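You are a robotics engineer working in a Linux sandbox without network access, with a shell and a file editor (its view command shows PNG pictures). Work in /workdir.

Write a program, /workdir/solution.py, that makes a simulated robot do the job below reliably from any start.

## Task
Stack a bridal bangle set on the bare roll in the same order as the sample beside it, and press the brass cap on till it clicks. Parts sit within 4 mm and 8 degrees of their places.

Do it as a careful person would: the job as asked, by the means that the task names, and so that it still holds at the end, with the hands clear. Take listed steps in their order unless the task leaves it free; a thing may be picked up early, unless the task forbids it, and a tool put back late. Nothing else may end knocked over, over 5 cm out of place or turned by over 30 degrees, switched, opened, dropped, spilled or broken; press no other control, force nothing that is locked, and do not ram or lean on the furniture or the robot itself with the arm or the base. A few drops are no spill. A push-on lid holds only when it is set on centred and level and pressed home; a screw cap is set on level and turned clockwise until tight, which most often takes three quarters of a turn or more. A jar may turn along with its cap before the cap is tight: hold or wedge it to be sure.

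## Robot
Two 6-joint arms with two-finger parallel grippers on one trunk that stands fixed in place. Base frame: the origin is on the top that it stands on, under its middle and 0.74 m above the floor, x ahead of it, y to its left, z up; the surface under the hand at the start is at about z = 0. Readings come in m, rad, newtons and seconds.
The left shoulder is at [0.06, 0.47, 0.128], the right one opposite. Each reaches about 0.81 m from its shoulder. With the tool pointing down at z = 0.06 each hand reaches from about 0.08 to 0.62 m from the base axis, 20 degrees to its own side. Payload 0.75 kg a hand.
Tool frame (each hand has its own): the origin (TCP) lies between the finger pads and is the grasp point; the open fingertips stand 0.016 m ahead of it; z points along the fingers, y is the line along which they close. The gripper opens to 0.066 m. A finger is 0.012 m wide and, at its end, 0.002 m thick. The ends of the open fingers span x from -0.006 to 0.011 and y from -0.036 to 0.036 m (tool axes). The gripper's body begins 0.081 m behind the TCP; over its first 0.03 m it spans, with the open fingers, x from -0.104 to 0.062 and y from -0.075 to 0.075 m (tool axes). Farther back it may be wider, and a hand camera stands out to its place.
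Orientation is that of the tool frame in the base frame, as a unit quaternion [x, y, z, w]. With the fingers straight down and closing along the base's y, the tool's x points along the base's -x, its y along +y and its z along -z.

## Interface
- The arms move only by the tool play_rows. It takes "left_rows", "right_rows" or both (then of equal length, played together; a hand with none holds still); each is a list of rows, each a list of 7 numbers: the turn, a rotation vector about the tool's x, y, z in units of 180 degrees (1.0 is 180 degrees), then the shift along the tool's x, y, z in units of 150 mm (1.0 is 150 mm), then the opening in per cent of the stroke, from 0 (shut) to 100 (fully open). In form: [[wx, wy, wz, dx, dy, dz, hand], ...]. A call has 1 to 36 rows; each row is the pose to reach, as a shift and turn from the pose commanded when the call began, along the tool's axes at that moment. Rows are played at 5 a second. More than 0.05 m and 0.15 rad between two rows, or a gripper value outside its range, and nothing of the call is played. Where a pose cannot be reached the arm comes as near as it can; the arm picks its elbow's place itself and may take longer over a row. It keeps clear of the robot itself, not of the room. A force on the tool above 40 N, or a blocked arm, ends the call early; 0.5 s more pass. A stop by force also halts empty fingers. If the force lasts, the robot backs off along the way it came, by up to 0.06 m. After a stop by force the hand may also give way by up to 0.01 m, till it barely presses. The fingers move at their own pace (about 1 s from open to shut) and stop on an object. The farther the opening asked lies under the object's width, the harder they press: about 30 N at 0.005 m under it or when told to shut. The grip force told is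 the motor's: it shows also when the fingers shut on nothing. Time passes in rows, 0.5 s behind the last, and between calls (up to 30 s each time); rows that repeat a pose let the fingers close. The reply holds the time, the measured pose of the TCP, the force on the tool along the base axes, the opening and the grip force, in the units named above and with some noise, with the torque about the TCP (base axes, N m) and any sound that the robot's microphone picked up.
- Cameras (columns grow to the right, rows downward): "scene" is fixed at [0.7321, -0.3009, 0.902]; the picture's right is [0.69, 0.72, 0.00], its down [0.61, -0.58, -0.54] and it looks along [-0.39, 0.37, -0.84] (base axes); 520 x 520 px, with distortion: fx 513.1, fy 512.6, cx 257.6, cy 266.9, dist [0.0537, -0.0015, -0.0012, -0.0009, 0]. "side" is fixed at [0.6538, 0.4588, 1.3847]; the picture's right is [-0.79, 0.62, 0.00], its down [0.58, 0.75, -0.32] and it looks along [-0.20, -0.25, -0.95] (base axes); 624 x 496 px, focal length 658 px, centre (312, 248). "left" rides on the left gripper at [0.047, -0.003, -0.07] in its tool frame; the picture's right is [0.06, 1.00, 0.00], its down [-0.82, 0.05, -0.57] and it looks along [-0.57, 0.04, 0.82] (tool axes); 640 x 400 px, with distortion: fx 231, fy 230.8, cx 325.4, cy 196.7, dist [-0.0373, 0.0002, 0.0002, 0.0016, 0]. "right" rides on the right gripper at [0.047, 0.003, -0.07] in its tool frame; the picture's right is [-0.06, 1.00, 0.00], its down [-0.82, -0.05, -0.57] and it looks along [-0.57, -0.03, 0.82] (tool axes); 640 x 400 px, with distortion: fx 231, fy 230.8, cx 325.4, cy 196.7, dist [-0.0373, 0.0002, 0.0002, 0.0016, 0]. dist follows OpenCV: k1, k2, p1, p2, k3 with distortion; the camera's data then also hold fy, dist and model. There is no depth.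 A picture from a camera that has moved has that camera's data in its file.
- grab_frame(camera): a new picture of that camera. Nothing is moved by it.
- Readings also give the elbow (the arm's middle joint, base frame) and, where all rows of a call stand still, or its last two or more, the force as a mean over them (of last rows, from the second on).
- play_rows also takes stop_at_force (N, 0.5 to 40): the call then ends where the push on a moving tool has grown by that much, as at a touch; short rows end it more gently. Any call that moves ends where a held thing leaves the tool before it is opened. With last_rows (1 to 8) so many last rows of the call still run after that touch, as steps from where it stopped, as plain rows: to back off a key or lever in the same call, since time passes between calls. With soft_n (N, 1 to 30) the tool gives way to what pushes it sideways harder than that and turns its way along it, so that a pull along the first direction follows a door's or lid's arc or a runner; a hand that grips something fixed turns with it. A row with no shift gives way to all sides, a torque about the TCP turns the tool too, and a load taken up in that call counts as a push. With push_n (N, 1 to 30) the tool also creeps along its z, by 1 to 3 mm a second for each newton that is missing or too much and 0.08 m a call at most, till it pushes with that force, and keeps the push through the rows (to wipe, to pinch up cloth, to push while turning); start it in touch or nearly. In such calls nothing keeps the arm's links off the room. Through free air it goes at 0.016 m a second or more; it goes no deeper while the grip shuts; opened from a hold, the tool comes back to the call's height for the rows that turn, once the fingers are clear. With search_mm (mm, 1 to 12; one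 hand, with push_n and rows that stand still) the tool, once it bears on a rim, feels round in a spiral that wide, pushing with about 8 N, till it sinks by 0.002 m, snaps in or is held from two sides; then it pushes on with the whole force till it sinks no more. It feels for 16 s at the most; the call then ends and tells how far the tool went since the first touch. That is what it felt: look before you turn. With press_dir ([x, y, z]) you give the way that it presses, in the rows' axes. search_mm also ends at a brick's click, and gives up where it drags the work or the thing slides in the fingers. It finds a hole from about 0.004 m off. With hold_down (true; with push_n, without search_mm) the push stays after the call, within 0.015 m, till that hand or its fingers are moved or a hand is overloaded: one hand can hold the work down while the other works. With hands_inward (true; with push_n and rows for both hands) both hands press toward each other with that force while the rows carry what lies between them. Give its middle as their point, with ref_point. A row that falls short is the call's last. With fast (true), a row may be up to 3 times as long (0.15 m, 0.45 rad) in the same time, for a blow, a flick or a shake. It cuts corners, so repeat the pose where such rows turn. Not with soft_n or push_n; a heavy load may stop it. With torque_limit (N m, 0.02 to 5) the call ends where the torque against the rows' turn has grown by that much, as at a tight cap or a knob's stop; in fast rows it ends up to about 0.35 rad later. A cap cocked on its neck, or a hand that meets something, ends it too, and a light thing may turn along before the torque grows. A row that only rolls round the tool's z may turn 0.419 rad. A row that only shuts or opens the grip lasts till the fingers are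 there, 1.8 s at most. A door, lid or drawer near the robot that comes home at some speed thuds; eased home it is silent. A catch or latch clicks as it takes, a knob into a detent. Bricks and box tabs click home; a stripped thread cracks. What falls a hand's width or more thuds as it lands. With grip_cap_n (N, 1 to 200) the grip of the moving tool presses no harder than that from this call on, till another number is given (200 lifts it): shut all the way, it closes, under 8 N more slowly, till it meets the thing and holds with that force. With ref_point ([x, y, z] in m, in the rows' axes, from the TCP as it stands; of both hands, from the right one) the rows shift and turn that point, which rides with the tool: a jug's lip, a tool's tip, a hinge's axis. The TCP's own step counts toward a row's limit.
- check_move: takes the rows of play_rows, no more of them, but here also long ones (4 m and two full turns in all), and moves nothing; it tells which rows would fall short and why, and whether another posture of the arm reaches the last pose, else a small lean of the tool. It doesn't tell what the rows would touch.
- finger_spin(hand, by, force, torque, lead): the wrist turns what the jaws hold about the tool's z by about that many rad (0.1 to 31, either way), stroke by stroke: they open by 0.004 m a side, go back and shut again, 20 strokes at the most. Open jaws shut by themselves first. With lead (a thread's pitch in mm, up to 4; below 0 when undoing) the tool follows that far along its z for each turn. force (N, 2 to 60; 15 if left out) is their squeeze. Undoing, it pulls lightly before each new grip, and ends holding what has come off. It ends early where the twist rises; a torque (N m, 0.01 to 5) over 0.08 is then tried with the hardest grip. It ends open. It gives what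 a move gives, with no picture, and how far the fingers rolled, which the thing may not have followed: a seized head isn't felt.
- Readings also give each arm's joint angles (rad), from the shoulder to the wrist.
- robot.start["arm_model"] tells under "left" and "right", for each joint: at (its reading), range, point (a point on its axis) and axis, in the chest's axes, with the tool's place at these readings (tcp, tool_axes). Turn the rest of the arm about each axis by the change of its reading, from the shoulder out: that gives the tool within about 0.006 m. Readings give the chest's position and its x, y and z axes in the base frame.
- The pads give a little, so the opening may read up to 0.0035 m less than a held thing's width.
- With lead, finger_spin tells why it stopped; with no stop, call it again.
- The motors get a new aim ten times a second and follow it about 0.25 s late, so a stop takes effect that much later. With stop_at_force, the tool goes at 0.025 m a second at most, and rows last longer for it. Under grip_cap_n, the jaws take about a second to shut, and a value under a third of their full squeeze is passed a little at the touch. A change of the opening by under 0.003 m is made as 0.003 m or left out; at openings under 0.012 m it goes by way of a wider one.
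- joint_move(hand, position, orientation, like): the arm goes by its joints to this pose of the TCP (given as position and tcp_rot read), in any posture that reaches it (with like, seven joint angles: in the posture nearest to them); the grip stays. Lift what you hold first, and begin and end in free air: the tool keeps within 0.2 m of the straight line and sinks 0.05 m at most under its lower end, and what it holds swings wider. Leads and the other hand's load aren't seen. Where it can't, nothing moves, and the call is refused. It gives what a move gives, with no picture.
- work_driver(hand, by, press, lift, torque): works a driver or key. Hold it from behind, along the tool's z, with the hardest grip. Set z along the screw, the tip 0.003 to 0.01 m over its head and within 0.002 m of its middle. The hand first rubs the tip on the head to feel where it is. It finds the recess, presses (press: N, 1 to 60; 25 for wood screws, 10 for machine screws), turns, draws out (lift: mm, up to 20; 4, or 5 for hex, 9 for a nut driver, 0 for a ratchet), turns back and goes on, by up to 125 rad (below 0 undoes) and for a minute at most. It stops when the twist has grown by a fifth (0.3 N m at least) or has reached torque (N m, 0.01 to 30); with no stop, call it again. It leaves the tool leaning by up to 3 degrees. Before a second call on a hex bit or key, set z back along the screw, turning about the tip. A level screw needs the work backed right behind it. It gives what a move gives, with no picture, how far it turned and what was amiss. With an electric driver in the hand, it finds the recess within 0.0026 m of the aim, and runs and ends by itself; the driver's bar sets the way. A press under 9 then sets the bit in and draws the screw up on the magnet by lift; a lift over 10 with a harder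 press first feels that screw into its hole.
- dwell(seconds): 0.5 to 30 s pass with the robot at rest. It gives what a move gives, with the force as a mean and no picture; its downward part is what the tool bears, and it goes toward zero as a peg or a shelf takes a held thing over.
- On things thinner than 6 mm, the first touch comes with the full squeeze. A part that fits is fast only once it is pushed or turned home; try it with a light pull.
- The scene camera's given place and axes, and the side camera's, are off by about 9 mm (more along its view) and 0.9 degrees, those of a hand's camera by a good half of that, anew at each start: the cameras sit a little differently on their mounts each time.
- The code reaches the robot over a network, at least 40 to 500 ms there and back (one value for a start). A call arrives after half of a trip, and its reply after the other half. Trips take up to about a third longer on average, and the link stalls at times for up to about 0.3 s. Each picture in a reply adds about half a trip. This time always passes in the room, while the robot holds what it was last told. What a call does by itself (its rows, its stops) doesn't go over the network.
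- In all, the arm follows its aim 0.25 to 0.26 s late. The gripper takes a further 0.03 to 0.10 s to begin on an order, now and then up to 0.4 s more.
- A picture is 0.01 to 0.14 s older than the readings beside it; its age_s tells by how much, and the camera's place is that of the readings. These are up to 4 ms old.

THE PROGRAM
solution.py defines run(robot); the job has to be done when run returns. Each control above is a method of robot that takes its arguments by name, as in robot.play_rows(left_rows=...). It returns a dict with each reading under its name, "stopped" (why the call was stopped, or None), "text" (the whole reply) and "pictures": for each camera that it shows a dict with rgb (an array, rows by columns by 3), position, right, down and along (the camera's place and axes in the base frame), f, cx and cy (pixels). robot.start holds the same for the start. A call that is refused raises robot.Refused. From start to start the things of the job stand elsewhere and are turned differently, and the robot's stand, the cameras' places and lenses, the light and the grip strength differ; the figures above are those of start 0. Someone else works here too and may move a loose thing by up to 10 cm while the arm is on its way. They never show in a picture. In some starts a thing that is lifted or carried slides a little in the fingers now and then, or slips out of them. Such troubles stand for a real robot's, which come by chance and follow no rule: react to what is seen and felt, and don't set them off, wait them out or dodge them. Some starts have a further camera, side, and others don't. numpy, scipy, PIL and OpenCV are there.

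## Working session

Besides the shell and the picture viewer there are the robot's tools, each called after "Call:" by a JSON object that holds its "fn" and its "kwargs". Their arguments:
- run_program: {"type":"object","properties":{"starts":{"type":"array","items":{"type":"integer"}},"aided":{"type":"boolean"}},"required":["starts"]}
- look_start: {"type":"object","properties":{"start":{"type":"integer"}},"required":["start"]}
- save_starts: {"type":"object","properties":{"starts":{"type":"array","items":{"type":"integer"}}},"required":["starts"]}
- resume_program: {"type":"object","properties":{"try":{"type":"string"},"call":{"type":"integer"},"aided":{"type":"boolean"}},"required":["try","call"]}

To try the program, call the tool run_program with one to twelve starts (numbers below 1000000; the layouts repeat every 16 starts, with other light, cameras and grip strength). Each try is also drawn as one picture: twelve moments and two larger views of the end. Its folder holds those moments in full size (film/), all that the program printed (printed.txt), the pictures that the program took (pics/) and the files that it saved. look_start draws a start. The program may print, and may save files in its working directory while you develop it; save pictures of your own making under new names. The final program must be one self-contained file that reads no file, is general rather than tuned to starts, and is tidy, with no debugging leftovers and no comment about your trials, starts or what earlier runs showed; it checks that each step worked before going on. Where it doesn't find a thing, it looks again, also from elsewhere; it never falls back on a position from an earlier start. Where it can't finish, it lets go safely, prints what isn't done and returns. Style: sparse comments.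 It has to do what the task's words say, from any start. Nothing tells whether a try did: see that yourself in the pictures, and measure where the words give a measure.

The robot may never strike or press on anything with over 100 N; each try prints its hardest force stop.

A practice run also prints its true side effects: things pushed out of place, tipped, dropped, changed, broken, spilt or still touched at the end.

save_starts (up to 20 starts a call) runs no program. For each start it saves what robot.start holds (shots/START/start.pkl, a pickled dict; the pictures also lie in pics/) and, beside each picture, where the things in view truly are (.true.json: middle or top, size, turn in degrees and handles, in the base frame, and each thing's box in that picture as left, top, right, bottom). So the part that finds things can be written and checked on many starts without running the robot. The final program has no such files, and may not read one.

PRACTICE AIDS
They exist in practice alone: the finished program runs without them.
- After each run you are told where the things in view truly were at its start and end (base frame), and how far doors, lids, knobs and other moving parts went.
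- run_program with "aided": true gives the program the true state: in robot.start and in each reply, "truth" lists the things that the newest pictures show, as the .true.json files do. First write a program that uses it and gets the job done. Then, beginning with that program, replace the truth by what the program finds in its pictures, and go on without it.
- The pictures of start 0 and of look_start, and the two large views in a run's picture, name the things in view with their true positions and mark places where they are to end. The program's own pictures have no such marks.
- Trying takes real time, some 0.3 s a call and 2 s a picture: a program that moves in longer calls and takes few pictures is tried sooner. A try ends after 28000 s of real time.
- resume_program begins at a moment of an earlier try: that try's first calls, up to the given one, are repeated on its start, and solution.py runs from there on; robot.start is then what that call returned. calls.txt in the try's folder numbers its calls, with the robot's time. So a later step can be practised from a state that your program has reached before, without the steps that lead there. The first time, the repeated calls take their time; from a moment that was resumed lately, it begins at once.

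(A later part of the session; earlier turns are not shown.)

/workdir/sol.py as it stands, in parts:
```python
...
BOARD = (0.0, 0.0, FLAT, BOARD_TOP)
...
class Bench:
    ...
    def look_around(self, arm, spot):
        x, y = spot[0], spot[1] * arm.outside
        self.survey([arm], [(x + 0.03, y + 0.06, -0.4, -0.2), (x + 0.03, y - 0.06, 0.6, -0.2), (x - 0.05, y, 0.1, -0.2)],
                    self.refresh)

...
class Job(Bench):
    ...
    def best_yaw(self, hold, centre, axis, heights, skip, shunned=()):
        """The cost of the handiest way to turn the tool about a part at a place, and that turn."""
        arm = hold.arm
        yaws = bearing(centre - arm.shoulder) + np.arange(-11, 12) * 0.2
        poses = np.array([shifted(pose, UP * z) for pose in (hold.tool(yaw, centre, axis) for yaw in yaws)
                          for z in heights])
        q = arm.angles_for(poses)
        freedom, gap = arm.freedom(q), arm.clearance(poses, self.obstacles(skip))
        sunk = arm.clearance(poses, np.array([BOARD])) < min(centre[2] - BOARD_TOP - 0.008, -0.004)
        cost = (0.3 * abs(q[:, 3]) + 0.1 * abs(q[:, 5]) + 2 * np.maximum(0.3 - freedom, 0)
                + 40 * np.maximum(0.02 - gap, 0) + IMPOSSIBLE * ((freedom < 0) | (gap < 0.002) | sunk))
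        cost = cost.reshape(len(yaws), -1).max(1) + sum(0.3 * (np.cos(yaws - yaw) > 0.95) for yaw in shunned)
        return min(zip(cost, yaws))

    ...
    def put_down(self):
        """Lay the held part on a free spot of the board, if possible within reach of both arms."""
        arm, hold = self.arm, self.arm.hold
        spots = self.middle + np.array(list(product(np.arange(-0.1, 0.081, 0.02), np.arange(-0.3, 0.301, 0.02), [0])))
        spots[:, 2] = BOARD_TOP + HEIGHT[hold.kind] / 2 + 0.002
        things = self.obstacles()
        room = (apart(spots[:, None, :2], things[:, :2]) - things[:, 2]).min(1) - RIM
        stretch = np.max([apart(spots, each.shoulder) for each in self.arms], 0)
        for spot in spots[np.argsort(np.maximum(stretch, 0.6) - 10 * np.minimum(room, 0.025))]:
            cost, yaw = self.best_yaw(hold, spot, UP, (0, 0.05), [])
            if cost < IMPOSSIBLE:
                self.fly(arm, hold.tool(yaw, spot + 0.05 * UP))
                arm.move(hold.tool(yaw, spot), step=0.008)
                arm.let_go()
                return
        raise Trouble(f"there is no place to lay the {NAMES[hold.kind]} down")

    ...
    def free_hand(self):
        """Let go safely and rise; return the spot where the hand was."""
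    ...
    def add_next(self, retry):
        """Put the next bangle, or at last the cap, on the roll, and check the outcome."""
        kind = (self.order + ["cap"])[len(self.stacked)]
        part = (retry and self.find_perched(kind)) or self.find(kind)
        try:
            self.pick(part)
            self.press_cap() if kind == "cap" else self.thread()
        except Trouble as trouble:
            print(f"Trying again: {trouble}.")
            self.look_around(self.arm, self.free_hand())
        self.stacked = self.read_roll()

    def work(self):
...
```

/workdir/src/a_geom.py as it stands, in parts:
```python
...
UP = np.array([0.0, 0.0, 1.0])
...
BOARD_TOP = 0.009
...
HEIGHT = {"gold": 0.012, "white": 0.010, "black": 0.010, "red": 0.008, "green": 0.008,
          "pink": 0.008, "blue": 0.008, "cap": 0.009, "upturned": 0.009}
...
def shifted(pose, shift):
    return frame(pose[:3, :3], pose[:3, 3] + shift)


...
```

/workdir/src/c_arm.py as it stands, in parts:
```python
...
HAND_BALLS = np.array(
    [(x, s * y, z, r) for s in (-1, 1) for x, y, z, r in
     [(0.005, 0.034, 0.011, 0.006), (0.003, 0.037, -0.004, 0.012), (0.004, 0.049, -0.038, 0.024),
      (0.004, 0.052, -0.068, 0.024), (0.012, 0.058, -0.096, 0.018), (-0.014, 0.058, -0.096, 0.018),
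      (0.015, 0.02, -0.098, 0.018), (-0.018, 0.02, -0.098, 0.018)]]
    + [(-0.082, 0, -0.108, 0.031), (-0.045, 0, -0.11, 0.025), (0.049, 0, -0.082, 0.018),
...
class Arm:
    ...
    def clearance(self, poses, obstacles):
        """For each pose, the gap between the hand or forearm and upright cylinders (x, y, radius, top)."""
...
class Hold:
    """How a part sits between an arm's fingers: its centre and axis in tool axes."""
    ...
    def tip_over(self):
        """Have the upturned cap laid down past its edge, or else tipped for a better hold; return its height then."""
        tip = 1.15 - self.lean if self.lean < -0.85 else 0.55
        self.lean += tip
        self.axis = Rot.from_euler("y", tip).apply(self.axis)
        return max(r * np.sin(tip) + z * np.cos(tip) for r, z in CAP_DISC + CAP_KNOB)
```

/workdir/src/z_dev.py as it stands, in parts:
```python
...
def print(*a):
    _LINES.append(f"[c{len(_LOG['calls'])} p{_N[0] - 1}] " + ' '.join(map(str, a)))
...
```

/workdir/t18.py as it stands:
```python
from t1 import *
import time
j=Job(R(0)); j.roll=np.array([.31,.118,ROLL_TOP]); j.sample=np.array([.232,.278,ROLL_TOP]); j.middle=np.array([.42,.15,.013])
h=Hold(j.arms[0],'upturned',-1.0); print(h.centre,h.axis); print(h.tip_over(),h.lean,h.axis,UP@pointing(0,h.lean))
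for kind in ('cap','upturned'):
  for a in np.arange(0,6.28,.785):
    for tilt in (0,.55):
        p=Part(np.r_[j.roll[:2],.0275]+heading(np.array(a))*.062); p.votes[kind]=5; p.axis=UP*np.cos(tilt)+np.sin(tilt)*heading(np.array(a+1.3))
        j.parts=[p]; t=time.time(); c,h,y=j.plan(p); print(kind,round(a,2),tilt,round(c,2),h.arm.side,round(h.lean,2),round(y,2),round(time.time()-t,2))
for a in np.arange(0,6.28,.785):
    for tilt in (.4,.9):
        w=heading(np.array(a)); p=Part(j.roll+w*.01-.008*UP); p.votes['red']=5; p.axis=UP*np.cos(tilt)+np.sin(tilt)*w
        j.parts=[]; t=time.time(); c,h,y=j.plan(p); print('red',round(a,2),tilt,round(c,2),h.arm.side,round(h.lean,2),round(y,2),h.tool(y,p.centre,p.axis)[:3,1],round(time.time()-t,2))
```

```bash
cd /workdir && diff -r src_013 src | head -220; cat mk.sh
```

```text
diff -r src_013/a_geom.py src/a_geom.py
28,29c28,30
<           "pink": 0.008, "blue": 0.008, "cap": 0.009}
< NAMES = {kind: "brass cap" if kind == "cap" else kind + " bangle" for kind in HEIGHT}
---
>           "pink": 0.008, "blue": 0.008, "cap": 0.009, "upturned": 0.009}
> CAPS = {"cap": "brass cap", "upturned": "upturned cap"}
> NAMES = {kind: CAPS.get(kind, kind + " bangle") for kind in HEIGHT}
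diff -r src_013/b_vision.py src/b_vision.py
96c96
<         rims = np.stack([circle(centre, axis, r, z, 36) for r in (0 if kind == "cap" else BORE - 0.001, RIM + 0.001)
---
>         rims = np.stack([circle(centre, axis, r, z, 36) for r in (0 if kind in CAPS else BORE - 0.001, RIM + 0.001)
158c158
<     if kind == "cap":
---
>     if kind in CAPS:
257c257,266
<     guesses += [(centre, unit(axis + tilt * way)) for tilt in (0.15, 0.32) for way in ways]
---
>     guesses += [(centre, unit(axis + tilt * way)) for tilt in (0.15, 0.32, 0.6) for way in ways]
>     return best_fit(view, partial(part_outline, kind), guesses)
> 
> 
> def fit_perched(view, kind, top):
>     """The best fit of a cap that sits on the roll's peg, or of a bangle that hangs on its head."""
>     guesses = [(top + UP * (HEIGHT[kind] / 2 + z), UP) for z in (0.001, PEG) if kind == "cap"]
>     for tilt, way in product((0.3,) if kind == "cap" else (0.35, 0.65, 0.95), circle(0, UP, 1, n=8)):
>         place = 0.008 * way + 0.009 * UP if kind == "cap" else (0.028 - BORE * np.cos(tilt)) * way - 0.01 * tilt * UP
>         guesses.append((top + place, UP * np.cos(tilt) + way * np.sin(tilt)))
358c367,368
<         solid = np.mean(brassy(face.T) & ~(norm(face - ground, axis=1) < 0.2)) > 0.55
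---
>         on_cloth = np.mean(norm(ground[:, 1:], axis=1) < 0.15) > 0.15
>         solid = on_cloth and np.mean(brassy(face.T) & ~(norm(face - ground, axis=1) < 0.2)) > 0.55
diff -r src_013/c_arm.py src/c_arm.py
225c225,227
<         return self.robot.grab_frame(camera=self.side)["pictures"][self.side]
---
>         reply = self.robot.grab_frame(camera=self.side)
>         self.heard += str(reply.get("heard") or "")
>         return reply["pictures"][self.side]
246,247c248,249
<         corner, x = FINGER_EDGES[1, 0], 0.005 + 0.003 * lean
<         self.width = 2 * (KNOB_RADIUS if kind == "cap" else RIM)
---
>         corner, x = FINGER_EDGES[1, int(lean < 0)], 0.005 + 0.003 * lean
>         self.width = 2 * {"cap": KNOB_RADIUS, "upturned": CAP_RADIUS}.get(kind, RIM)
264a267,273
> 
>     def tip_over(self):
>         """Have the upturned cap laid down past its edge, or else tipped for a better hold; return its height then."""
>         tip = 1.15 - self.lean if self.lean < -0.85 else 0.55
>         self.lean += tip
>         self.axis = Rot.from_euler("y", tip).apply(self.axis)
>         return max(r * np.sin(tip) + z * np.cos(tip) for r, z in CAP_DISC + CAP_KNOB)
diff -r src_013/e_work.py src/e_work.py
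6c6,7
< ATTEMPTS = 7
---
> ATTEMPTS = 9
> LEANS = np.r_[0.08:0.9:0.08, -0.1:-1.3:-0.16]
35c36
<         yaws = bearing(centre - arm.shoulder) + np.arange(-8, 9) * 0.2
---
>         yaws = bearing(centre - arm.shoulder) + np.arange(-11, 12) * 0.2
39a41
>         sunk = arm.clearance(poses, np.array([BOARD])) < min(centre[2] - BOARD_TOP - 0.008, -0.004)
41c43
<                 + 40 * np.maximum(0.02 - gap, 0) + IMPOSSIBLE * ((freedom < 0) | (gap < 0.002)))
---
>                 + 40 * np.maximum(0.02 - gap, 0) + IMPOSSIBLE * ((freedom < 0) | (gap < 0.002) | sunk))
45a48,49
>         if hold.kind == "upturned" or hold.lean < 0:
>             return IMPOSSIBLE + 5, None
50,52c54,57
<         options = [(np.inf, None, None)]
<         for arm, lean in product(self.arms, np.arange(0.08, 0.9, 0.08)):
<             if apart(part.centre, arm.shoulder) < 0.76:
---
>         best = np.inf, None, None
>         skip = [part, "roll"] if part.centre[2] > ROLL_TOP / 2 else [part]
>         for lean, arm in product(LEANS, self.arms):
>             if apart(part.centre, arm.shoulder) < 0.76 and (lean > 0 or best[0] > IMPOSSIBLE):
54c59
<                 taking, yaw = self.best_yaw(hold, part.centre, part.axis, (0, 0.05), [part], self.tried)
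---
>                 taking, yaw = self.best_yaw(hold, part.centre, part.axis, (0, 0.05), skip, self.tried)
56,58c61,65
<                 viewing = max(lean - 0.24, 4 * (0.24 - lean))
<                 options.append((taking * (1 + (taking > IMPOSSIBLE)) + self.yaw_at_roll(hold)[0] + viewing, hold, yaw))
<         return min(options, key=lambda option: option[0])
---
>                 leaning = 4 * (lean + 1.3) if part.kind == "upturned" else max(lean - 0.24, 4 * (0.24 - lean))
>                 cost = taking * (1 + (taking > IMPOSSIBLE)) + self.yaw_at_roll(hold)[0] + leaning
>                 if cost < best[0]:
>                     best = cost, hold, yaw
>         return best
108c115
<         seen = kind if kind == "cap" else bangle_kind(view, result.centre, result.axis) or kind
---
>         seen = kind if kind in CAPS else bangle_kind(view, result.centre, result.axis) or kind
126a134,152
>     def find_perched(self, kind):
>         """A dropped part that has stayed on top of the roll, if there is one."""
>         holds = [Hold(arm, kind, lean) for arm in self.arms for lean in (0.24, 0.5)]
>         hold = min(holds, key=lambda h: self.yaw_at_roll(h)[0] + h.lean + (h.arm is not self.arm))
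>         self.fly(hold.arm, hold.tool(self.yaw_at_roll(hold)[1], self.roll + 0.055 * UP))
>         view = hold.arm.look()
>         result = fit_perched(view, kind, self.roll)
>         if kind == "cap":
>             fits = result.centre[2] > self.roll[2] + 0.002
>         else:
>             fits = result.axis[2] < np.cos(0.15) and bangle_kind(view, result.centre, result.axis) == kind
>         print("perched", kind, fits, (result.centre - self.roll) * 1e3, result.axis, round(result.quality, 2), round(result.seen, 2), on_top(self.roll))  # DEV
>         if fits and result.quality > 0.6:
>             part = Part(result.centre)
>             part.settle(result)
>             part.votes[kind] = 9
>             return part
>         return None
> 
158a185,190
>         if part.kind == "cap" and arm.opening < 0.004 and BOARD_TOP + 0.01 < part.centre[2] < ROLL_TOP / 2:
>             # A cap that stands off the board with no knob on top lies upside down.
>             arm.let_go()
>             part.votes = Counter(upturned=9)
>             self.parts.append(part)
>             return self.pick(part)
172c204
<                 raise Trouble(f"the {arm.side} arm cannot reach the roll with this hold")
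---
>                 raise Trouble(f"the {NAMES[hold.kind]} needs another hold to go on the roll")
265c297
<     def add_next(self):
---
>     def add_next(self, retry):
268c300
<         part = self.find(kind)
---
>         part = (retry and self.find_perched(kind)) or self.find(kind)
288c320
<             self.add_next()
---
>             self.add_next(attempts[level] > 1)
diff -r src_013/z_dev.py src/z_dev.py
73a74,92
> def on_top(top):
>     return [(t['name'], np.round((np.array(t['centre']) - top) * 1e3).tolist(), t['tilt']) for t in _TRUTH if t['centre'][2] > 0.105 and apart(np.array(t['centre']), top) < 0.05 and (t['tilt'] > 4 or t['centre'][2] > 0.133)]
> _NEAR = 0
> _cor = Job.centre_over_roll
> _DROPS = Counter()
> def _cor2(s, heights):
>     yaw, top = _cor(s, heights)
>     if not _RNG: _RNG.append(np.random.default_rng(int(abs(s.arm.robot.start['pictures']['scene']['position'][0]) * 1e4) + int(_NEAR * 1000)))
>     g, arm, hold = _RNG[0], s.arm, s.arm.hold
>     cap = hold.kind == 'cap'
>     if _NEAR and _DROPS[len(s.stacked)] < 1 + cap and (cap or g.random() < _NEAR):
>         _DROPS[len(s.stacked)] += 1
>         off = heading(np.array(g.uniform(0, 6.283))) * (g.uniform(0, 1) ** 2 * 0.025 if cap else g.uniform(0.003, 0.02)) + UP * g.uniform(heights[1], heights[0])
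>         arm.move(hold.tool(yaw, top + off))
>         print('CHAOS', hold.kind, off * 1e3)
>         arm.let_go()
>         raise Trouble('chaos')
>     return yaw, top
> Job.centre_over_roll = _cor2
#!/bin/bash
cd /workdir
case $1 in
 exp) cat src/[a-e]_*.py src/x_exp.py src/z_dev.py > solution.py;;
 dev) cat src/[a-f]_*.py src/z_dev.py > solution.py;;
 chaos) cat src/[a-f]_*.py src/z_dev.py | sed "s/^_CHAOS = 0/_CHAOS = $2/" > solution.py;;
 near) cat src/[a-f]_*.py src/z_dev.py | sed "s/^_NEAR = 0/_NEAR = $2/" > solution.py;;
 final) cat src/[a-f]_*.py | grep -v '# DEV$' > solution.py;;
esac
cat src/[a-f]_*.py > sol.py; python3 -c "import solution"
```

```bash
cd /workdir && cat > ed.py <<'E'
A,B,C,D,E,F,Z=[f'src/{x}.py' for x in ('a_geom','b_vision','c_arm','d_job','e_work','f_run','z_dev')]
def sub(f,a,b):
    s=open(f).read(); assert s.count(a)==1,(f,a,s.count(a))
    open(f,'w').write(s.replace(a,b))
E
python3 - <<'EOF'
from ed import *
sub(E,'''        sunk = arm.clearance(poses, np.array([BOARD])) < min(centre[2] - BOARD_TOP - 0.008, -0.004)
''','''        lowest = poses[:, 2, :3] @ HAND_BALLS[:, :3].T + poses[:, 2, 3:] - HAND_BALLS[:, 3]
        floor = min(BOARD_TOP, centre[2] - HEIGHT[hold.kind] / 2) + np.where(HAND_BALLS[:, 2] > -0.02, -0.002, 0.004)
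''')
sub(E,'''IMPOSSIBLE * ((freedom < 0) | (gap < 0.002) | sunk))''','''IMPOSSIBLE * ((freedom < 0) | (gap < 0.002) | (lowest < floor).any(1)))''')
sub(E,'shifted(pose, UP * z) for pose','shifted(pose, axis * z) for pose')
sub(E,'''        spots[:, 2] = BOARD_TOP + HEIGHT[hold.kind] / 2 + 0.002
''','''        spots[:, 2] = BOARD_TOP + 0.002 + (hold.tip_over() if hold.kind == "upturned" else HEIGHT[hold.kind] / 2)
''')
sub(E,'''            self.look_around(self.arm, self.free_hand())
''','''            self.look_around(self.arm, self.free_hand())
            self.clicked = kind == "cap" and self.arm.heard_click
''')
EOF
./mk.sh near 0.3 && python3 t18.py | grep upturned && cat >> t18.py <<'E'
for arm in j.arms:
  for l in (-.58,-.9,-1.22):
    h=Hold(arm,'upturned',l); z=h.tip_over()+.011; j.parts=[]
    print(arm.side,l,[tuple(np.round(j.best_yaw(h,np.array([x,y,z]),UP,(0,.05),[]),2).tolist()) for x in (.34,.42) for y in (-.08,0)])
E
python3 t18.py | tail -6
```

```text
upturned 0.0 0 107.81 left -0.74 0.15 0.28
upturned 0.0 0.55 108.12 left -0.74 -0.65 0.25
upturned 0.78 0 107.65 left -0.74 0.79 0.26
upturned 0.78 0.55 106.84 left -1.06 -0.01 0.25
upturned 1.57 0 113.51 left 0.56 -2.06 0.26
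upturned 1.57 0.55 308.22 left -1.22 0.54 0.26
upturned 2.36 0 308.34 left -1.22 -2.78 0.27
upturned 2.36 0.55 112.12 left 0.24 -0.58 0.25
upturned 3.14 0 107.78 left -0.74 -3.08 0.25
upturned 3.14 0.55 108.69 right -0.58 2.46 0.26
upturned 3.92 0 107.66 left -0.74 -2.29 0.25
upturned 3.92 0.55 107.53 right -0.9 3.21 0.27
upturned 4.71 0 108.25 left -0.74 -2.03 0.28
upturned 4.71 0.55 112.23 right 0.32 1.73 0.25
upturned 5.5 0 107.92 right -0.74 -0.92 0.26
upturned 5.5 0.55 109.96 left -0.26 -0.53 0.27
left -0.58 [(101.58, -1.9), (0.16, -2.23), (102.5, -0.99), (102.03, -2.32)]
left -0.9 [(0.72, 0.1), (0.54, 0.37), (0.73, 0.01), (0.55, -2.12)]
left -1.22 [(100.75, 0.1), (100.54, 0.37), (100.77, 0.01), (100.56, -2.12)]
right -0.58 [(0.0, 0.95), (0.15, -0.37), (0.0, 0.83), (101.32, 0.92)]
right -0.9 [(0.58, -0.65), (0.54, 2.43), (0.54, 2.23), (0.55, 2.12)]
right -1.22 [(100.6, -0.85), (100.54, 2.43), (100.55, -0.57), (100.56, 2.12)]
```

```bash
cd /workdir && python3 - <<'EOF'
from ed import *
sub(C,'tip = 1.15 - self.lean if self.lean < -0.85 else 0.55','tip = 2.05 if self.lean < -0.85 else 0.55')
EOF
./mk.sh near 0.25 && python3 t18.py | tail -6
```

```text
left -0.58 [(101.58, -1.9), (0.16, -2.23), (102.5, -0.99), (102.03, -2.32)]
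left -0.9 [(0.72, 0.1), (0.54, 0.37), (0.73, 0.01), (0.55, -2.12)]
left -1.22 [(0.43, -2.1), (0.44, 0.37), (0.39, -1.59), (0.43, -2.12)]
right -0.58 [(0.0, 0.95), (0.15, -0.37), (0.0, 0.83), (101.32, 0.92)]
right -0.9 [(0.58, -0.65), (0.54, 2.43), (0.54, 2.23), (0.55, 2.12)]
right -1.22 [(0.43, 2.75), (0.44, 2.43), (0.43, 2.43), (0.43, 2.12)]
```

Call:
{"fn": "run_program", "kwargs": {"starts": [32,33,34,35,36,37,38,39], "aided": true}}

```text
start 32: the program ran to its end; ended at 691 s after 314 calls; force stops 0; side effects: none; picture: runs/014_start32/film.png
truly, at the start (base frame, m): bare bangle roll middle [0.335, 0.148, 0.078], turned 90.0 degrees; beaded gold bangle middle [0.279, 0.018, 0.015], turned 90.0 degrees; red bangle middle [0.532, 0.494, 0.013], turned 98.0 degrees; carved white bangle middle [0.497, -0.18, 0.014], turned 125.0 degrees; red bangle middle [0.377, 0.278, 0.013], turned 90.0 degrees; green bangle middle [0.354, 0.003, 0.013], turned 175.0 degrees; studded black bangle middle [0.496, 0.274, 0.014], turned 3.0 degrees; studded black bangle middle [0.279, -0.08, 0.014], turned 90.0 degrees; green bangle middle [0.377, 0.376, 0.013], turned 90.0 degrees; red bangle middle [0.377, -0.08, 0.013], turned 90.0 degrees; carved white bangle middle [0.377, 0.493, 0.014], turned -61.0 degrees; red bangle middle [0.459, -0.068, 0.013], turned -164.0 degrees; beaded gold bangle middle [0.515, 0.385, 0.015], turned -13.0 degrees; brass roll cap middle [0.45, 0.186, 0.021], turned -95.0 degrees; sample bangle set middle [0.26, 0.308, 0.085], turned 90.0 degrees; purple work board middle [0.365, 0.148, 0.005], turned 90.0 degrees
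truly, at the end (base frame, m): bare bangle roll middle [0.335, 0.148, 0.078], turned 90.0 degrees; beaded gold bangle middle [0.279, 0.018, 0.015], turned 90.0 degrees; red bangle middle [0.336, 0.147, 0.039], turned 45.0 degrees; carved white bangle middle [0.497, -0.181, 0.014], turned 125.0 degrees; red bangle middle [0.335, 0.148, 0.057], turned 72.0 degrees; green bangle middle [0.334, 0.148, 0.065], turned 172.0 degrees; studded black bangle middle [0.335, 0.147, 0.074], turned 1.0 degrees; studded black bangle middle [0.335, 0.146, 0.129], turned 113.0 degrees; green bangle middle [0.377, 0.376, 0.013], turned 90.0 degrees; red bangle middle [0.377, -0.08, 0.013], turned 90.0 degrees; carved white bangle middle [0.336, 0.147, 0.048], turned -116.0 degrees; red bangle middle [0.459, -0.068, 0.013], turned -164.0 degrees; beaded gold bangle middle [0.336, 0.147, 0.029], turned -50.0 degrees; brass roll cap middle [0.45, 0.186, 0.021], turned -95.0 degrees; sample bangle set middle [0.26, 0.308, 0.085], turned 90.0 degrees; boxed cuff middle [0.235, -0.595, 0.034], turned 180.0 degrees
[c171 p63] Trying again: the black bangle is not where it was.
[c221 p80] CHAOS black [-0.6979 -6.7665 17.6921]
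[c222 p80] Trying again: chaos.
[c313 p123] Not done: no loose black bangle is to be seen. Still to go on the roll: black bangle, green bangle, red bangle, white bangle, red bangle, gold bangl
[c314 p123] real 592 cpu 67

start 33: the program ran to its end; ended at 992 s after 483 calls; force stops 0; side effects: none; picture: runs/014_start33/film.png
truly, at the start (base frame, m): bare bangle roll middle [0.316, 0.024, 0.078], turned 168.0 degrees; beaded gold bangle middle [0.259, -0.088, 0.015], turned 88.0 degrees; red bangle middle [0.535, 0.368, 0.012], turned -2.0 degrees; carved white bangle middle [0.491, -0.291, 0.014], turned -47.0 degrees; red bangle middle [0.365, 0.169, 0.013], turned 88.0 degrees; green bangle middle [0.357, -0.091, 0.013], turned 88.0 degrees; studded black bangle middle [0.466, 0.128, 0.014], turned -87.0 degrees; studded black bangle middle [0.256, -0.186, 0.014], turned 88.0 degrees; green bangle middle [0.368, 0.267, 0.013], turned 88.0 degrees; red bangle middle [0.364, -0.192, 0.013], turned 167.0 degrees; carved white bangle middle [0.407, 0.461, 0.013], turned -42.0 degrees; red bangle middle [0.452, -0.192, 0.013], turned 88.0 degrees; beaded gold bangle middle [0.531, 0.287, 0.014], turned 165.0 degrees; brass roll cap middle [0.479, 0.04, 0.021], turned -7.0 degrees; sample bangle set middle [0.249, 0.202, 0.085], turned 88.0 degrees; pink bangle middle [0.455, -0.094, 0.013], turned 88.0 degrees
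truly, at the end (base frame, m): bare bangle roll middle [0.317, 0.024, 0.078], turned 168.0 degrees; beaded gold bangle middle [0.318, 0.025, 0.029], turned 110.0 degrees; red bangle middle [0.306, -0.088, 0.013], turned 47.0 degrees; carved white bangle middle [0.316, 0.025, 0.048], turned -8.0 degrees; red bangle middle [0.318, 0.024, 0.101], turned 62.0 degrees; green bangle middle [0.316, 0.025, 0.065], turned 99.0 degrees; studded black bangle middle [0.316, 0.025, 0.074], turned -108.0 degrees; studded black bangle middle [0.316, 0.025, 0.084], turned 95.0 degrees; green bangle middle [0.317, 0.024, 0.093], turned -74.0 degrees; red bangle middle [0.316, 0.025, 0.057], turned -171.0 degrees; carved white bangle middle [0.301, 0.028, 0.127], turned -80.0 degrees; red bangle middle [0.316, 0.025, 0.039], turned 114.0 degrees; beaded gold bangle middle [0.531, 0.287, 0.014], turned 165.0 degrees; brass roll cap middle [0.479, 0.04, 0.021], turned -7.0 degrees; blue bangle middle [0.351, -0.287, 0.013], turned 88.0 degrees; boxed cuff middle [0.235, -0.645, 0.034], turned 180.0 degrees
[c225 p84] stack gorewhregrblbl 2.05 UNEXPECTED
[c228 p85] stack gorewhregrblbl 4.27 UNEXPECTED
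[c264 p98] CHAOS red [-1.2521  4.585  25.3288]
[c265 p98] Trying again: chaos.
[c334 p122] CHAOS red [  1.2351 -10.6616  12.2421]
[c335 p122] Trying again: chaos.
[c386 p140] Trying again: the red bangle caught on the roll's head.
[c399 p144] stack gorewhregrblblgrre 2.68 UNEXPECTED
[c401 p145] stack gorewhregrblblgrre 3.11 UNEXPECTED
[c482 p184] Not done: no loose white bangle is to be seen. Still to go on the roll: white bangle, red bangle, gold bangle, brass cap.
[c483 p184] real 1105 cpu 93

start 34: the program ran to its end; ended at 843 s after 395 calls; force stops 0; side effects: none; picture: runs/014_start34/film.png
truly, at the start (base frame, m): bare bangle roll middle [0.32, -0.023, 0.078], turned 89.0 degrees; beaded gold bangle middle [0.27, -0.114, 0.015], turned -88.0 degrees; red bangle middle [0.53, 0.309, 0.013], turned -102.0 degrees; carved white bangle middle [0.511, -0.378, 0.014], turned -131.0 degrees; red bangle middle [0.365, 0.106, 0.013], turned 89.0 degrees; green bangle middle [0.359, -0.154, 0.013], turned 89.0 degrees; studded black bangle middle [0.532, 0.067, 0.012], turned -114.0 degrees; studded black bangle middle [0.277, -0.332, 0.014], turned -82.0 degrees; green bangle middle [0.361, 0.229, 0.013], turned 70.0 degrees; red bangle middle [0.357, -0.252, 0.013], turned 89.0 degrees; carved white bangle middle [0.368, 0.335, 0.014], turned 36.0 degrees; red bangle middle [0.513, -0.257, 0.013], turned -42.0 degrees; beaded gold bangle middle [0.509, 0.223, 0.015], turned -95.0 degrees; brass roll cap middle [0.442, -0.058, 0.021], turned 168.0 degrees; sample bangle set middle [0.249, 0.139, 0.085], turned 89.0 degrees; blue bangle middle [0.355, -0.35, 0.013], turned 89.0 degrees
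truly, at the end (base frame, m): bare bangle roll middle [0.32, -0.023, 0.078], turned 89.0 degrees; beaded gold bangle middle [0.27, -0.114, 0.015], turned -88.0 degrees; red bangle middle [0.32, -0.023, 0.039], turned -162.0 degrees; carved white bangle middle [0.284, -0.101, 0.024], turned 50.0 degrees; red bangle middle [0.365, 0.107, 0.013], turned 89.0 degrees; green bangle middle [0.321, -0.024, 0.093], turned 101.0 degrees; studded black bangle middle [0.319, -0.023, 0.074], turned -160.0 degrees; studded black bangle middle [0.32, -0.024, 0.084], turned -157.0 degrees; green bangle middle [0.32, -0.024, 0.065], turned -170.0 degrees; red bangle middle [0.32, -0.024, 0.101], turned 112.0 degrees; carved white bangle middle [0.32, -0.024, 0.048], turned -4.0 degrees; red bangle middle [0.32, -0.024, 0.057], turned -7.0 degrees; beaded gold bangle middle [0.32, -0.023, 0.029], turned -106.0 degrees; brass roll cap middle [0.442, -0.058, 0.021], turned 168.0 degrees; blue bangle middle [0.355, -0.35, 0.013], turned 89.0 degrees; boxed cuff middle [0.235, -0.695, 0.034], turned 180.0 degrees
[c116 p45] CHAOS white [-2.8333 -8.9559 29.7601]
[c117 p45] Trying again: chaos.
[c172 p66] Trying again: the green bangle is not where it was.
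[c198 p76] CHAOS green [ 9.3945 12.0796 17.9593]
[c199 p76] Trying again: chaos.
[c394 p156] Not done: no loose white bangle is to be seen. Still to go on the roll: white bangle, red bangle, gold bangle, brass cap.
[c395 p156] real 767 cpu 71

start 35: the program ran to its end; ended at 1293 s after 528 calls; force stops 0; side effects: none; picture: runs/014_start35/film.png
truly, at the start (base frame, m): bare bangle roll middle [0.31, 0.118, 0.078], turned 90.0 degrees; beaded gold bangle middle [0.227, -0.024, 0.015], turned -65.0 degrees; red bangle middle [0.435, 0.425, 0.013], turned 143.0 degrees; carved white bangle middle [0.492, -0.29, 0.013], turned 36.0 degrees; red bangle middle [0.352, 0.248, 0.013], turned 90.0 degrees; green bangle middle [0.361, -0.008, 0.013], turned -95.0 degrees; studded black bangle middle [0.439, 0.229, 0.014], turned 87.0 degrees; studded black bangle middle [0.254, -0.11, 0.014], turned 90.0 degrees; green bangle middle [0.369, 0.328, 0.013], turned 80.0 degrees; red bangle middle [0.352, -0.11, 0.013], turned 90.0 degrees; carved white bangle middle [0.368, 0.529, 0.014], turned -20.0 degrees; red bangle middle [0.45, -0.11, 0.013], turned 90.0 degrees; beaded gold bangle middle [0.473, 0.335, 0.015], turned -169.0 degrees; brass roll cap middle [0.412, 0.103, 0.021], turned -90.0 degrees; sample bangle set middle [0.235, 0.278, 0.085], turned 90.0 degrees; purple work board middle [0.34, 0.118, 0.005], turned 90.0 degrees
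truly, at the end (base frame, m): bare bangle roll middle [0.31, 0.118, 0.078], turned 90.0 degrees; beaded gold bangle middle [0.309, 0.119, 0.128], turned 6.0 degrees; red bangle middle [0.31, 0.118, 0.039], turned 96.0 degrees; carved white bangle middle [0.311, 0.119, 0.109], turned 135.0 degrees; red bangle middle [0.31, 0.117, 0.057], turned 73.0 degrees; green bangle middle [0.309, 0.118, 0.065], turned -92.0 degrees; studded black bangle middle [0.311, 0.117, 0.073], turned 65.0 degrees; studded black bangle middle [0.31, 0.116, 0.083], turned 116.0 degrees; green bangle middle [0.309, 0.117, 0.092], turned 50.0 degrees; red bangle middle [0.309, 0.117, 0.1], turned 99.0 degrees; carved white bangle middle [0.311, 0.117, 0.048], turned -85.0 degrees; red bangle middle [0.311, 0.117, 0.118], turned 164.0 degrees; beaded gold bangle middle [0.31, 0.117, 0.029], turned 153.0 degrees; brass roll cap middle [0.31, 0.118, 0.15], turned -175.0 degrees; boxed cuff middle [0.235, -0.545, 0.034], turned 180.0 degrees; sample bangle set middle [0.235, 0.278, 0.085], turned 90.0 degrees
[c205 p74] CHAOS black [-9.8038 -4.8292 29.043 ]
[c206 p74] Trying again: chaos.
[c327 p114] CHAOS red [-10.0026  11.0801  24.7412]
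[c328 p114] Trying again: chaos.
[c375 p131] CHAOS gold [11.3934 10.8171 17.9091]
[c376 p131] Trying again: chaos.
[c391 p137] UNEXPECTED kind red
[c393 p138] Trying again: the gold bangle is not where it was.
[c442 p155] CHAOS cap [ 0.4327  2.8445 35.3676]
[c443 p155] Trying again: chaos.
[c470 p165] CHAOS cap [ 0.7954  5.317  46.5323]
[c471 p165] Trying again: chaos.
[c488 p172] Trying again: the brass cap is not where it was.
[c527 p183] Done: the bangles match the sample, and the cap clicked home.
[c528 p183] real 1368 cpu 94

start 36: the program ran to its end; ended at 929 s after 442 calls; force stops 0; side effects: none; picture: runs/014_start36/film.png
truly, at the start (base frame, m): bare bangle roll middle [0.315, 0.029, 0.078], turned 85.0 degrees; beaded gold bangle middle [0.221, -0.073, 0.015], turned 158.0 degrees; red bangle middle [0.441, 0.418, 0.013], turned 101.0 degrees; carved white bangle middle [0.5, -0.328, 0.012], turned 117.0 degrees; red bangle middle [0.345, 0.186, 0.013], turned 89.0 degrees; green bangle middle [0.34, -0.074, 0.013], turned 89.0 degrees; studded black bangle middle [0.444, 0.224, 0.014], turned -160.0 degrees; studded black bangle middle [0.249, -0.2, 0.014], turned -169.0 degrees; green bangle middle [0.347, 0.284, 0.013], turned 89.0 degrees; red bangle middle [0.331, -0.18, 0.013], turned -89.0 degrees; carved white bangle middle [0.349, 0.382, 0.014], turned 89.0 degrees; red bangle middle [0.472, -0.159, 0.013], turned 169.0 degrees; beaded gold bangle middle [0.51, 0.312, 0.014], turned -161.0 degrees; brass roll cap middle [0.46, 0.003, 0.021], turned -91.0 degrees; sample bangle set middle [0.229, 0.219, 0.085], turned 89.0 degrees; pink bangle middle [0.438, -0.076, 0.013], turned 89.0 degrees
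truly, at the end (base frame, m): bare bangle roll middle [0.315, 0.029, 0.078], turned 85.0 degrees; beaded gold bangle middle [0.315, 0.03, 0.029], turned 171.0 degrees; red bangle middle [0.314, 0.029, 0.039], turned 47.0 degrees; carved white bangle middle [0.315, 0.028, 0.109], turned 173.0 degrees; red bangle middle [0.314, 0.03, 0.118], turned 63.0 degrees; green bangle middle [0.314, 0.03, 0.065], turned 108.0 degrees; studded black bangle middle [0.315, 0.029, 0.073], turned -180.0 degrees; studded black bangle middle [0.314, 0.029, 0.083], turned -172.0 degrees; green bangle middle [0.315, 0.03, 0.092], turned 27.0 degrees; red bangle middle [0.315, 0.028, 0.1], turned -86.0 degrees; carved white bangle middle [0.314, 0.029, 0.048], turned 44.0 degrees; red bangle middle [0.315, 0.028, 0.057], turned -165.0 degrees; beaded gold bangle middle [0.314, 0.029, 0.128], turned 146.0 degrees; brass roll cap middle [0.49, -0.064, 0.021], turned -64.0 degrees; boxed cuff middle [0.235, -0.645, 0.034], turned 180.0 degrees; blue bangle middle [0.335, -0.27, 0.013], turned 89.0 degrees
[c157 p61] Trying again: the black bangle is not where it was.
[c324 p121] CHAOS cap [ 1.3995  1.2557 39.3843]
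[c325 p121] Trying again: chaos.
[c351 p131] CHAOS cap [14.0277 -5.1963 35.3308]
[c352 p131] Trying again: chaos.
[c441 p174] Not done: no loose brass cap is to be seen. Still to go on the roll: brass cap.
[c442 p174] real 912 cpu 76

start 37: the program ran to its end; ended at 1314 s after 573 calls; force stops 0; side effects: none; picture: runs/014_start37/film.png
truly, at the start (base frame, m): bare bangle roll middle [0.315, 0.108, 0.078], turned 90.0 degrees; beaded gold bangle middle [0.238, -0.055, 0.015], turned -115.0 degrees; red bangle middle [0.506, 0.421, 0.013], turned -33.0 degrees; carved white bangle middle [0.504, -0.209, 0.014], turned 111.0 degrees; red bangle middle [0.357, 0.238, 0.013], turned 90.0 degrees; green bangle middle [0.357, -0.022, 0.013], turned 90.0 degrees; studded black bangle middle [0.482, 0.204, 0.014], turned 162.0 degrees; studded black bangle middle [0.252, -0.174, 0.014], turned 107.0 degrees; green bangle middle [0.362, 0.365, 0.013], turned 86.0 degrees; red bangle middle [0.357, -0.12, 0.013], turned 90.0 degrees; carved white bangle middle [0.344, 0.455, 0.014], turned -135.0 degrees; red bangle middle [0.441, -0.106, 0.013], turned -75.0 degrees; beaded gold bangle middle [0.486, 0.316, 0.015], turned 56.0 degrees; brass roll cap middle [0.506, 0.091, 0.021], turned 17.0 degrees; sample bangle set middle [0.24, 0.269, 0.085], turned 90.0 degrees; purple work board middle [0.345, 0.108, 0.005], turned 90.0 degrees
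truly, at the end (base frame, m): bare bangle roll middle [0.315, 0.108, 0.078], turned 90.0 degrees; beaded gold bangle middle [0.315, 0.107, 0.128], turned -99.0 degrees; red bangle middle [0.316, 0.107, 0.039], turned -80.0 degrees; carved white bangle middle [0.315, 0.108, 0.048], turned 113.0 degrees; red bangle middle [0.315, 0.109, 0.057], turned 62.0 degrees; green bangle middle [0.315, 0.11, 0.065], turned 94.0 degrees; studded black bangle middle [0.315, 0.108, 0.073], turned 140.0 degrees; studded black bangle middle [0.314, 0.109, 0.083], turned 148.0 degrees; green bangle middle [0.314, 0.109, 0.092], turned 49.0 degrees; red bangle middle [0.315, 0.109, 0.118], turned -92.0 degrees; carved white bangle middle [0.316, 0.108, 0.109], turned -64.0 degrees; red bangle middle [0.314, 0.108, 0.1], turned -90.0 degrees; beaded gold bangle middle [0.314, 0.109, 0.029], turned 21.0 degrees; brass roll cap middle [0.23, 0.192, 0.022], turned 35.0 degrees; boxed cuff middle [0.235, -0.545, 0.034], turned 180.0 degrees; boxed cuff middle [0.235, -0.64, 0.034], turned 180.0 degrees
[c104 p40] Trying again: the white bangle is not where it was.
[c128 p49] CHAOS white [-15.6347   7.7834  17.0786]
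[c129 p49] Trying again: chaos.
[c283 p101] CHAOS red [17.0312  4.1232 14.4192]
[c284 p101] Trying again: chaos.
[c339 p122] CHAOS white [11.4387  9.9839 14.2399]
[c340 p122] Trying again: chaos.
[c386 p139] CHAOS red [16.9776  2.6254 28.5561]
[c387 p139] Trying again: chaos.
[c456 p163] CHAOS cap [-2.9092  3.343  45.3888]
[c457 p163] Trying again: chaos.
[c470 p168] Trying again: the brass cap cannot be reached.
[c483 p173] Trying again: the brass cap cannot be reached.
[c496 p178] Trying again: the brass cap cannot be reached.
[c509 p183] Trying again: the brass cap cannot be reached.
[c522 p188] Trying again: the brass cap cannot be reached.
[c535 p193] Trying again: the brass cap cannot be reached.
[c548 p198] Trying again: the brass cap cannot be reached.
[c561 p203] Trying again: the brass cap cannot be reached.
[c571 p207] Not done: too many attempts failed. Still to go on the roll: brass cap.
[c573 p207] real 1226 cpu 105

start 38: the program ran to its end; ended at 1585 s after 706 calls; force stops 0; side effects: none; picture: runs/014_start38/film.png
truly, at the start (base frame, m): bare bangle roll middle [0.322, 0.071, 0.078], turned 74.0 degrees; beaded gold bangle middle [0.272, -0.033, 0.015], turned 81.0 degrees; red bangle middle [0.475, 0.465, 0.013], turned -78.0 degrees; carved white bangle middle [0.455, -0.359, 0.014], turned 54.0 degrees; red bangle middle [0.366, 0.176, 0.013], turned -4.0 degrees; green bangle middle [0.361, -0.072, 0.013], turned 88.0 degrees; studded black bangle middle [0.51, 0.152, 0.014], turned -82.0 degrees; studded black bangle middle [0.259, -0.166, 0.014], turned 88.0 degrees; green bangle middle [0.375, 0.286, 0.013], turned 88.0 degrees; red bangle middle [0.357, -0.17, 0.013], turned 88.0 degrees; carved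 white bangle middle [0.366, 0.382, 0.014], turned -99.0 degrees; red bangle middle [0.455, -0.174, 0.013], turned 88.0 degrees; beaded gold bangle middle [0.497, 0.308, 0.015], turned -64.0 degrees; brass roll cap middle [0.459, 0.054, 0.021], turned -92.0 degrees; sample bangle set middle [0.256, 0.223, 0.085], turned 88.0 degrees; purple work board middle [0.354, 0.059, 0.005], turned 88.0 degrees
truly, at the end (base frame, m): bare bangle roll middle [0.322, 0.071, 0.078], turned 74.0 degrees; beaded gold bangle middle [0.322, 0.072, 0.029], turned 20.0 degrees; red bangle middle [0.323, 0.071, 0.039], turned -111.0 degrees; carved white bangle middle [0.455, -0.359, 0.014], turned 54.0 degrees; red bangle middle [0.39, 0.238, 0.013], turned 42.0 degrees; green bangle middle [0.315, 0.15, 0.013], turned -84.0 degrees; studded black bangle middle [0.321, 0.071, 0.074], turned -103.0 degrees; studded black bangle middle [0.323, 0.071, 0.084], turned 102.0 degrees; green bangle middle [0.322, 0.071, 0.065], turned 132.0 degrees; red bangle middle [0.357, -0.17, 0.013], turned 88.0 degrees; carved white bangle middle [0.322, 0.07, 0.048], turned 50.0 degrees; red bangle middle [0.321, 0.072, 0.057], turned 115.0 degrees; beaded gold bangle middle [0.4, 0.225, 0.022], turned 120.0 degrees; brass roll cap middle [0.459, 0.054, 0.021], turned -92.0 degrees; boxed cuff middle [0.235, -0.645, 0.034], turned 180.0 degrees; sample bangle set middle [0.256, 0.223, 0.085], turned 88.0 degrees
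[c71 p30] CHAOS gold [ 5.1593  9.2656 24.164 ]
[c72 p30] Trying again: chaos.
[c119 p47] CHAOS red [-3.1781 -3.7798 28.6142]
[c120 p47] Trying again: chaos.
[c168 p64] CHAOS white [11.0833  7.8987 12.8015]
[c169 p64] Trying again: chaos.
[c235 p88] CHAOS green [-1.987  15.2723 24.8542]
[c236 p88] Trying again: chaos.
[c312 p114] Trying again: the green bangle cannot be reached.
[c360 p136] Trying again: the green bangle cannot be reached.
[c408 p158] Trying again: the green bangle cannot be reached.
[c456 p180] Trying again: the green bangle cannot be reached.
[c504 p202] Trying again: the green bangle cannot be reached.
[c552 p224] Trying again: the green bangle cannot be reached.
[c600 p246] Trying again: the green bangle cannot be reached.
[c648 p268] Trying again: the green bangle cannot be reached.
[c696 p290] Trying again: the green bangle cannot be reached.
[c704 p293] Not done: too many attempts failed. Still to go on the roll: green bangle, red bangle, white bangle, red bangle, gold bangle, brass cap.
[c706 p293] real 1261 cpu 143

start 39: the program ran to its end; ended at 1040 s after 494 calls; force stops 0; side effects: none; picture: runs/014_start39/film.png
truly, at the start (base frame, m): bare bangle roll middle [0.321, -0.028, 0.078], turned -42.0 degrees; beaded gold bangle middle [0.264, -0.143, 0.015], turned 94.0 degrees; red bangle middle [0.505, 0.289, 0.01], turned 99.0 degrees; carved white bangle middle [0.531, -0.322, 0.014], turned 19.0 degrees; red bangle middle [0.394, 0.115, 0.013], turned -33.0 degrees; green bangle middle [0.362, -0.136, 0.013], turned 94.0 degrees; studded black bangle middle [0.5, 0.141, 0.014], turned -174.0 degrees; studded black bangle middle [0.271, -0.241, 0.014], turned 94.0 degrees; green bangle middle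 [0.359, 0.257, 0.013], turned -177.0 degrees; red bangle middle [0.369, -0.234, 0.013], turned 94.0 degrees; carved white bangle middle [0.355, 0.407, 0.014], turned 151.0 degrees; red bangle middle [0.466, -0.228, 0.013], turned 94.0 degrees; beaded gold bangle middle [0.435, 0.227, 0.015], turned 94.0 degrees; brass roll cap middle [0.516, 0.033, 0.019], turned 71.0 degrees; sample bangle set middle [0.226, 0.145, 0.085], turned 94.0 degrees; pink bangle middle [0.46, -0.13, 0.013], turned 94.0 degrees
truly, at the end (base frame, m): bare bangle roll middle [0.321, -0.028, 0.078], turned -42.0 degrees; beaded gold bangle middle [0.321, -0.028, 0.029], turned 131.0 degrees; red bangle middle [0.321, -0.028, 0.057], turned 47.0 degrees; carved white bangle middle [0.322, -0.028, 0.048], turned 62.0 degrees; red bangle middle [0.323, -0.028, 0.039], turned -52.0 degrees; green bangle middle [0.321, -0.029, 0.092], turned 106.0 degrees; studded black bangle middle [0.321, -0.027, 0.074], turned 161.0 degrees; studded black bangle middle [0.321, -0.029, 0.084], turned -120.0 degrees; green bangle middle [0.322, -0.028, 0.065], turned 157.0 degrees; red bangle middle [0.32, -0.029, 0.118], turned 115.0 degrees; carved white bangle middle [0.321, -0.028, 0.109], turned 101.0 degrees; red bangle middle [0.321, -0.029, 0.1], turned 135.0 degrees; beaded gold bangle middle [0.321, -0.028, 0.128], turned -147.0 degrees; brass roll cap middle [0.103, -0.121, 0.013], turned -74.0 degrees; blue bangle middle [0.375, -0.332, 0.013], turned 94.0 degrees; boxed cuff middle [0.235, -0.645, 0.034], turned 180.0 degrees
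[c71 p30] CHAOS gold [19.0549 -2.664  21.5311]
[c72 p30] Trying again: chaos.
[c221 p82] CHAOS black [-10.2342 -12.2872  28.32  ]
[c222 p82] Trying again: chaos.
[c373 p136] CHAOS cap [-0.4856 -2.8777 36.2121]
[c374 p136] Trying again: chaos.
[c402 p146] CHAOS cap [-2.663  -3.2512 52.3336]
[c403 p146] Trying again: chaos.
[c493 p189] Not done: no loose brass cap is to be seen. Still to go on the roll: brass cap.
[c494 p189] real 1009 cpu 82
```

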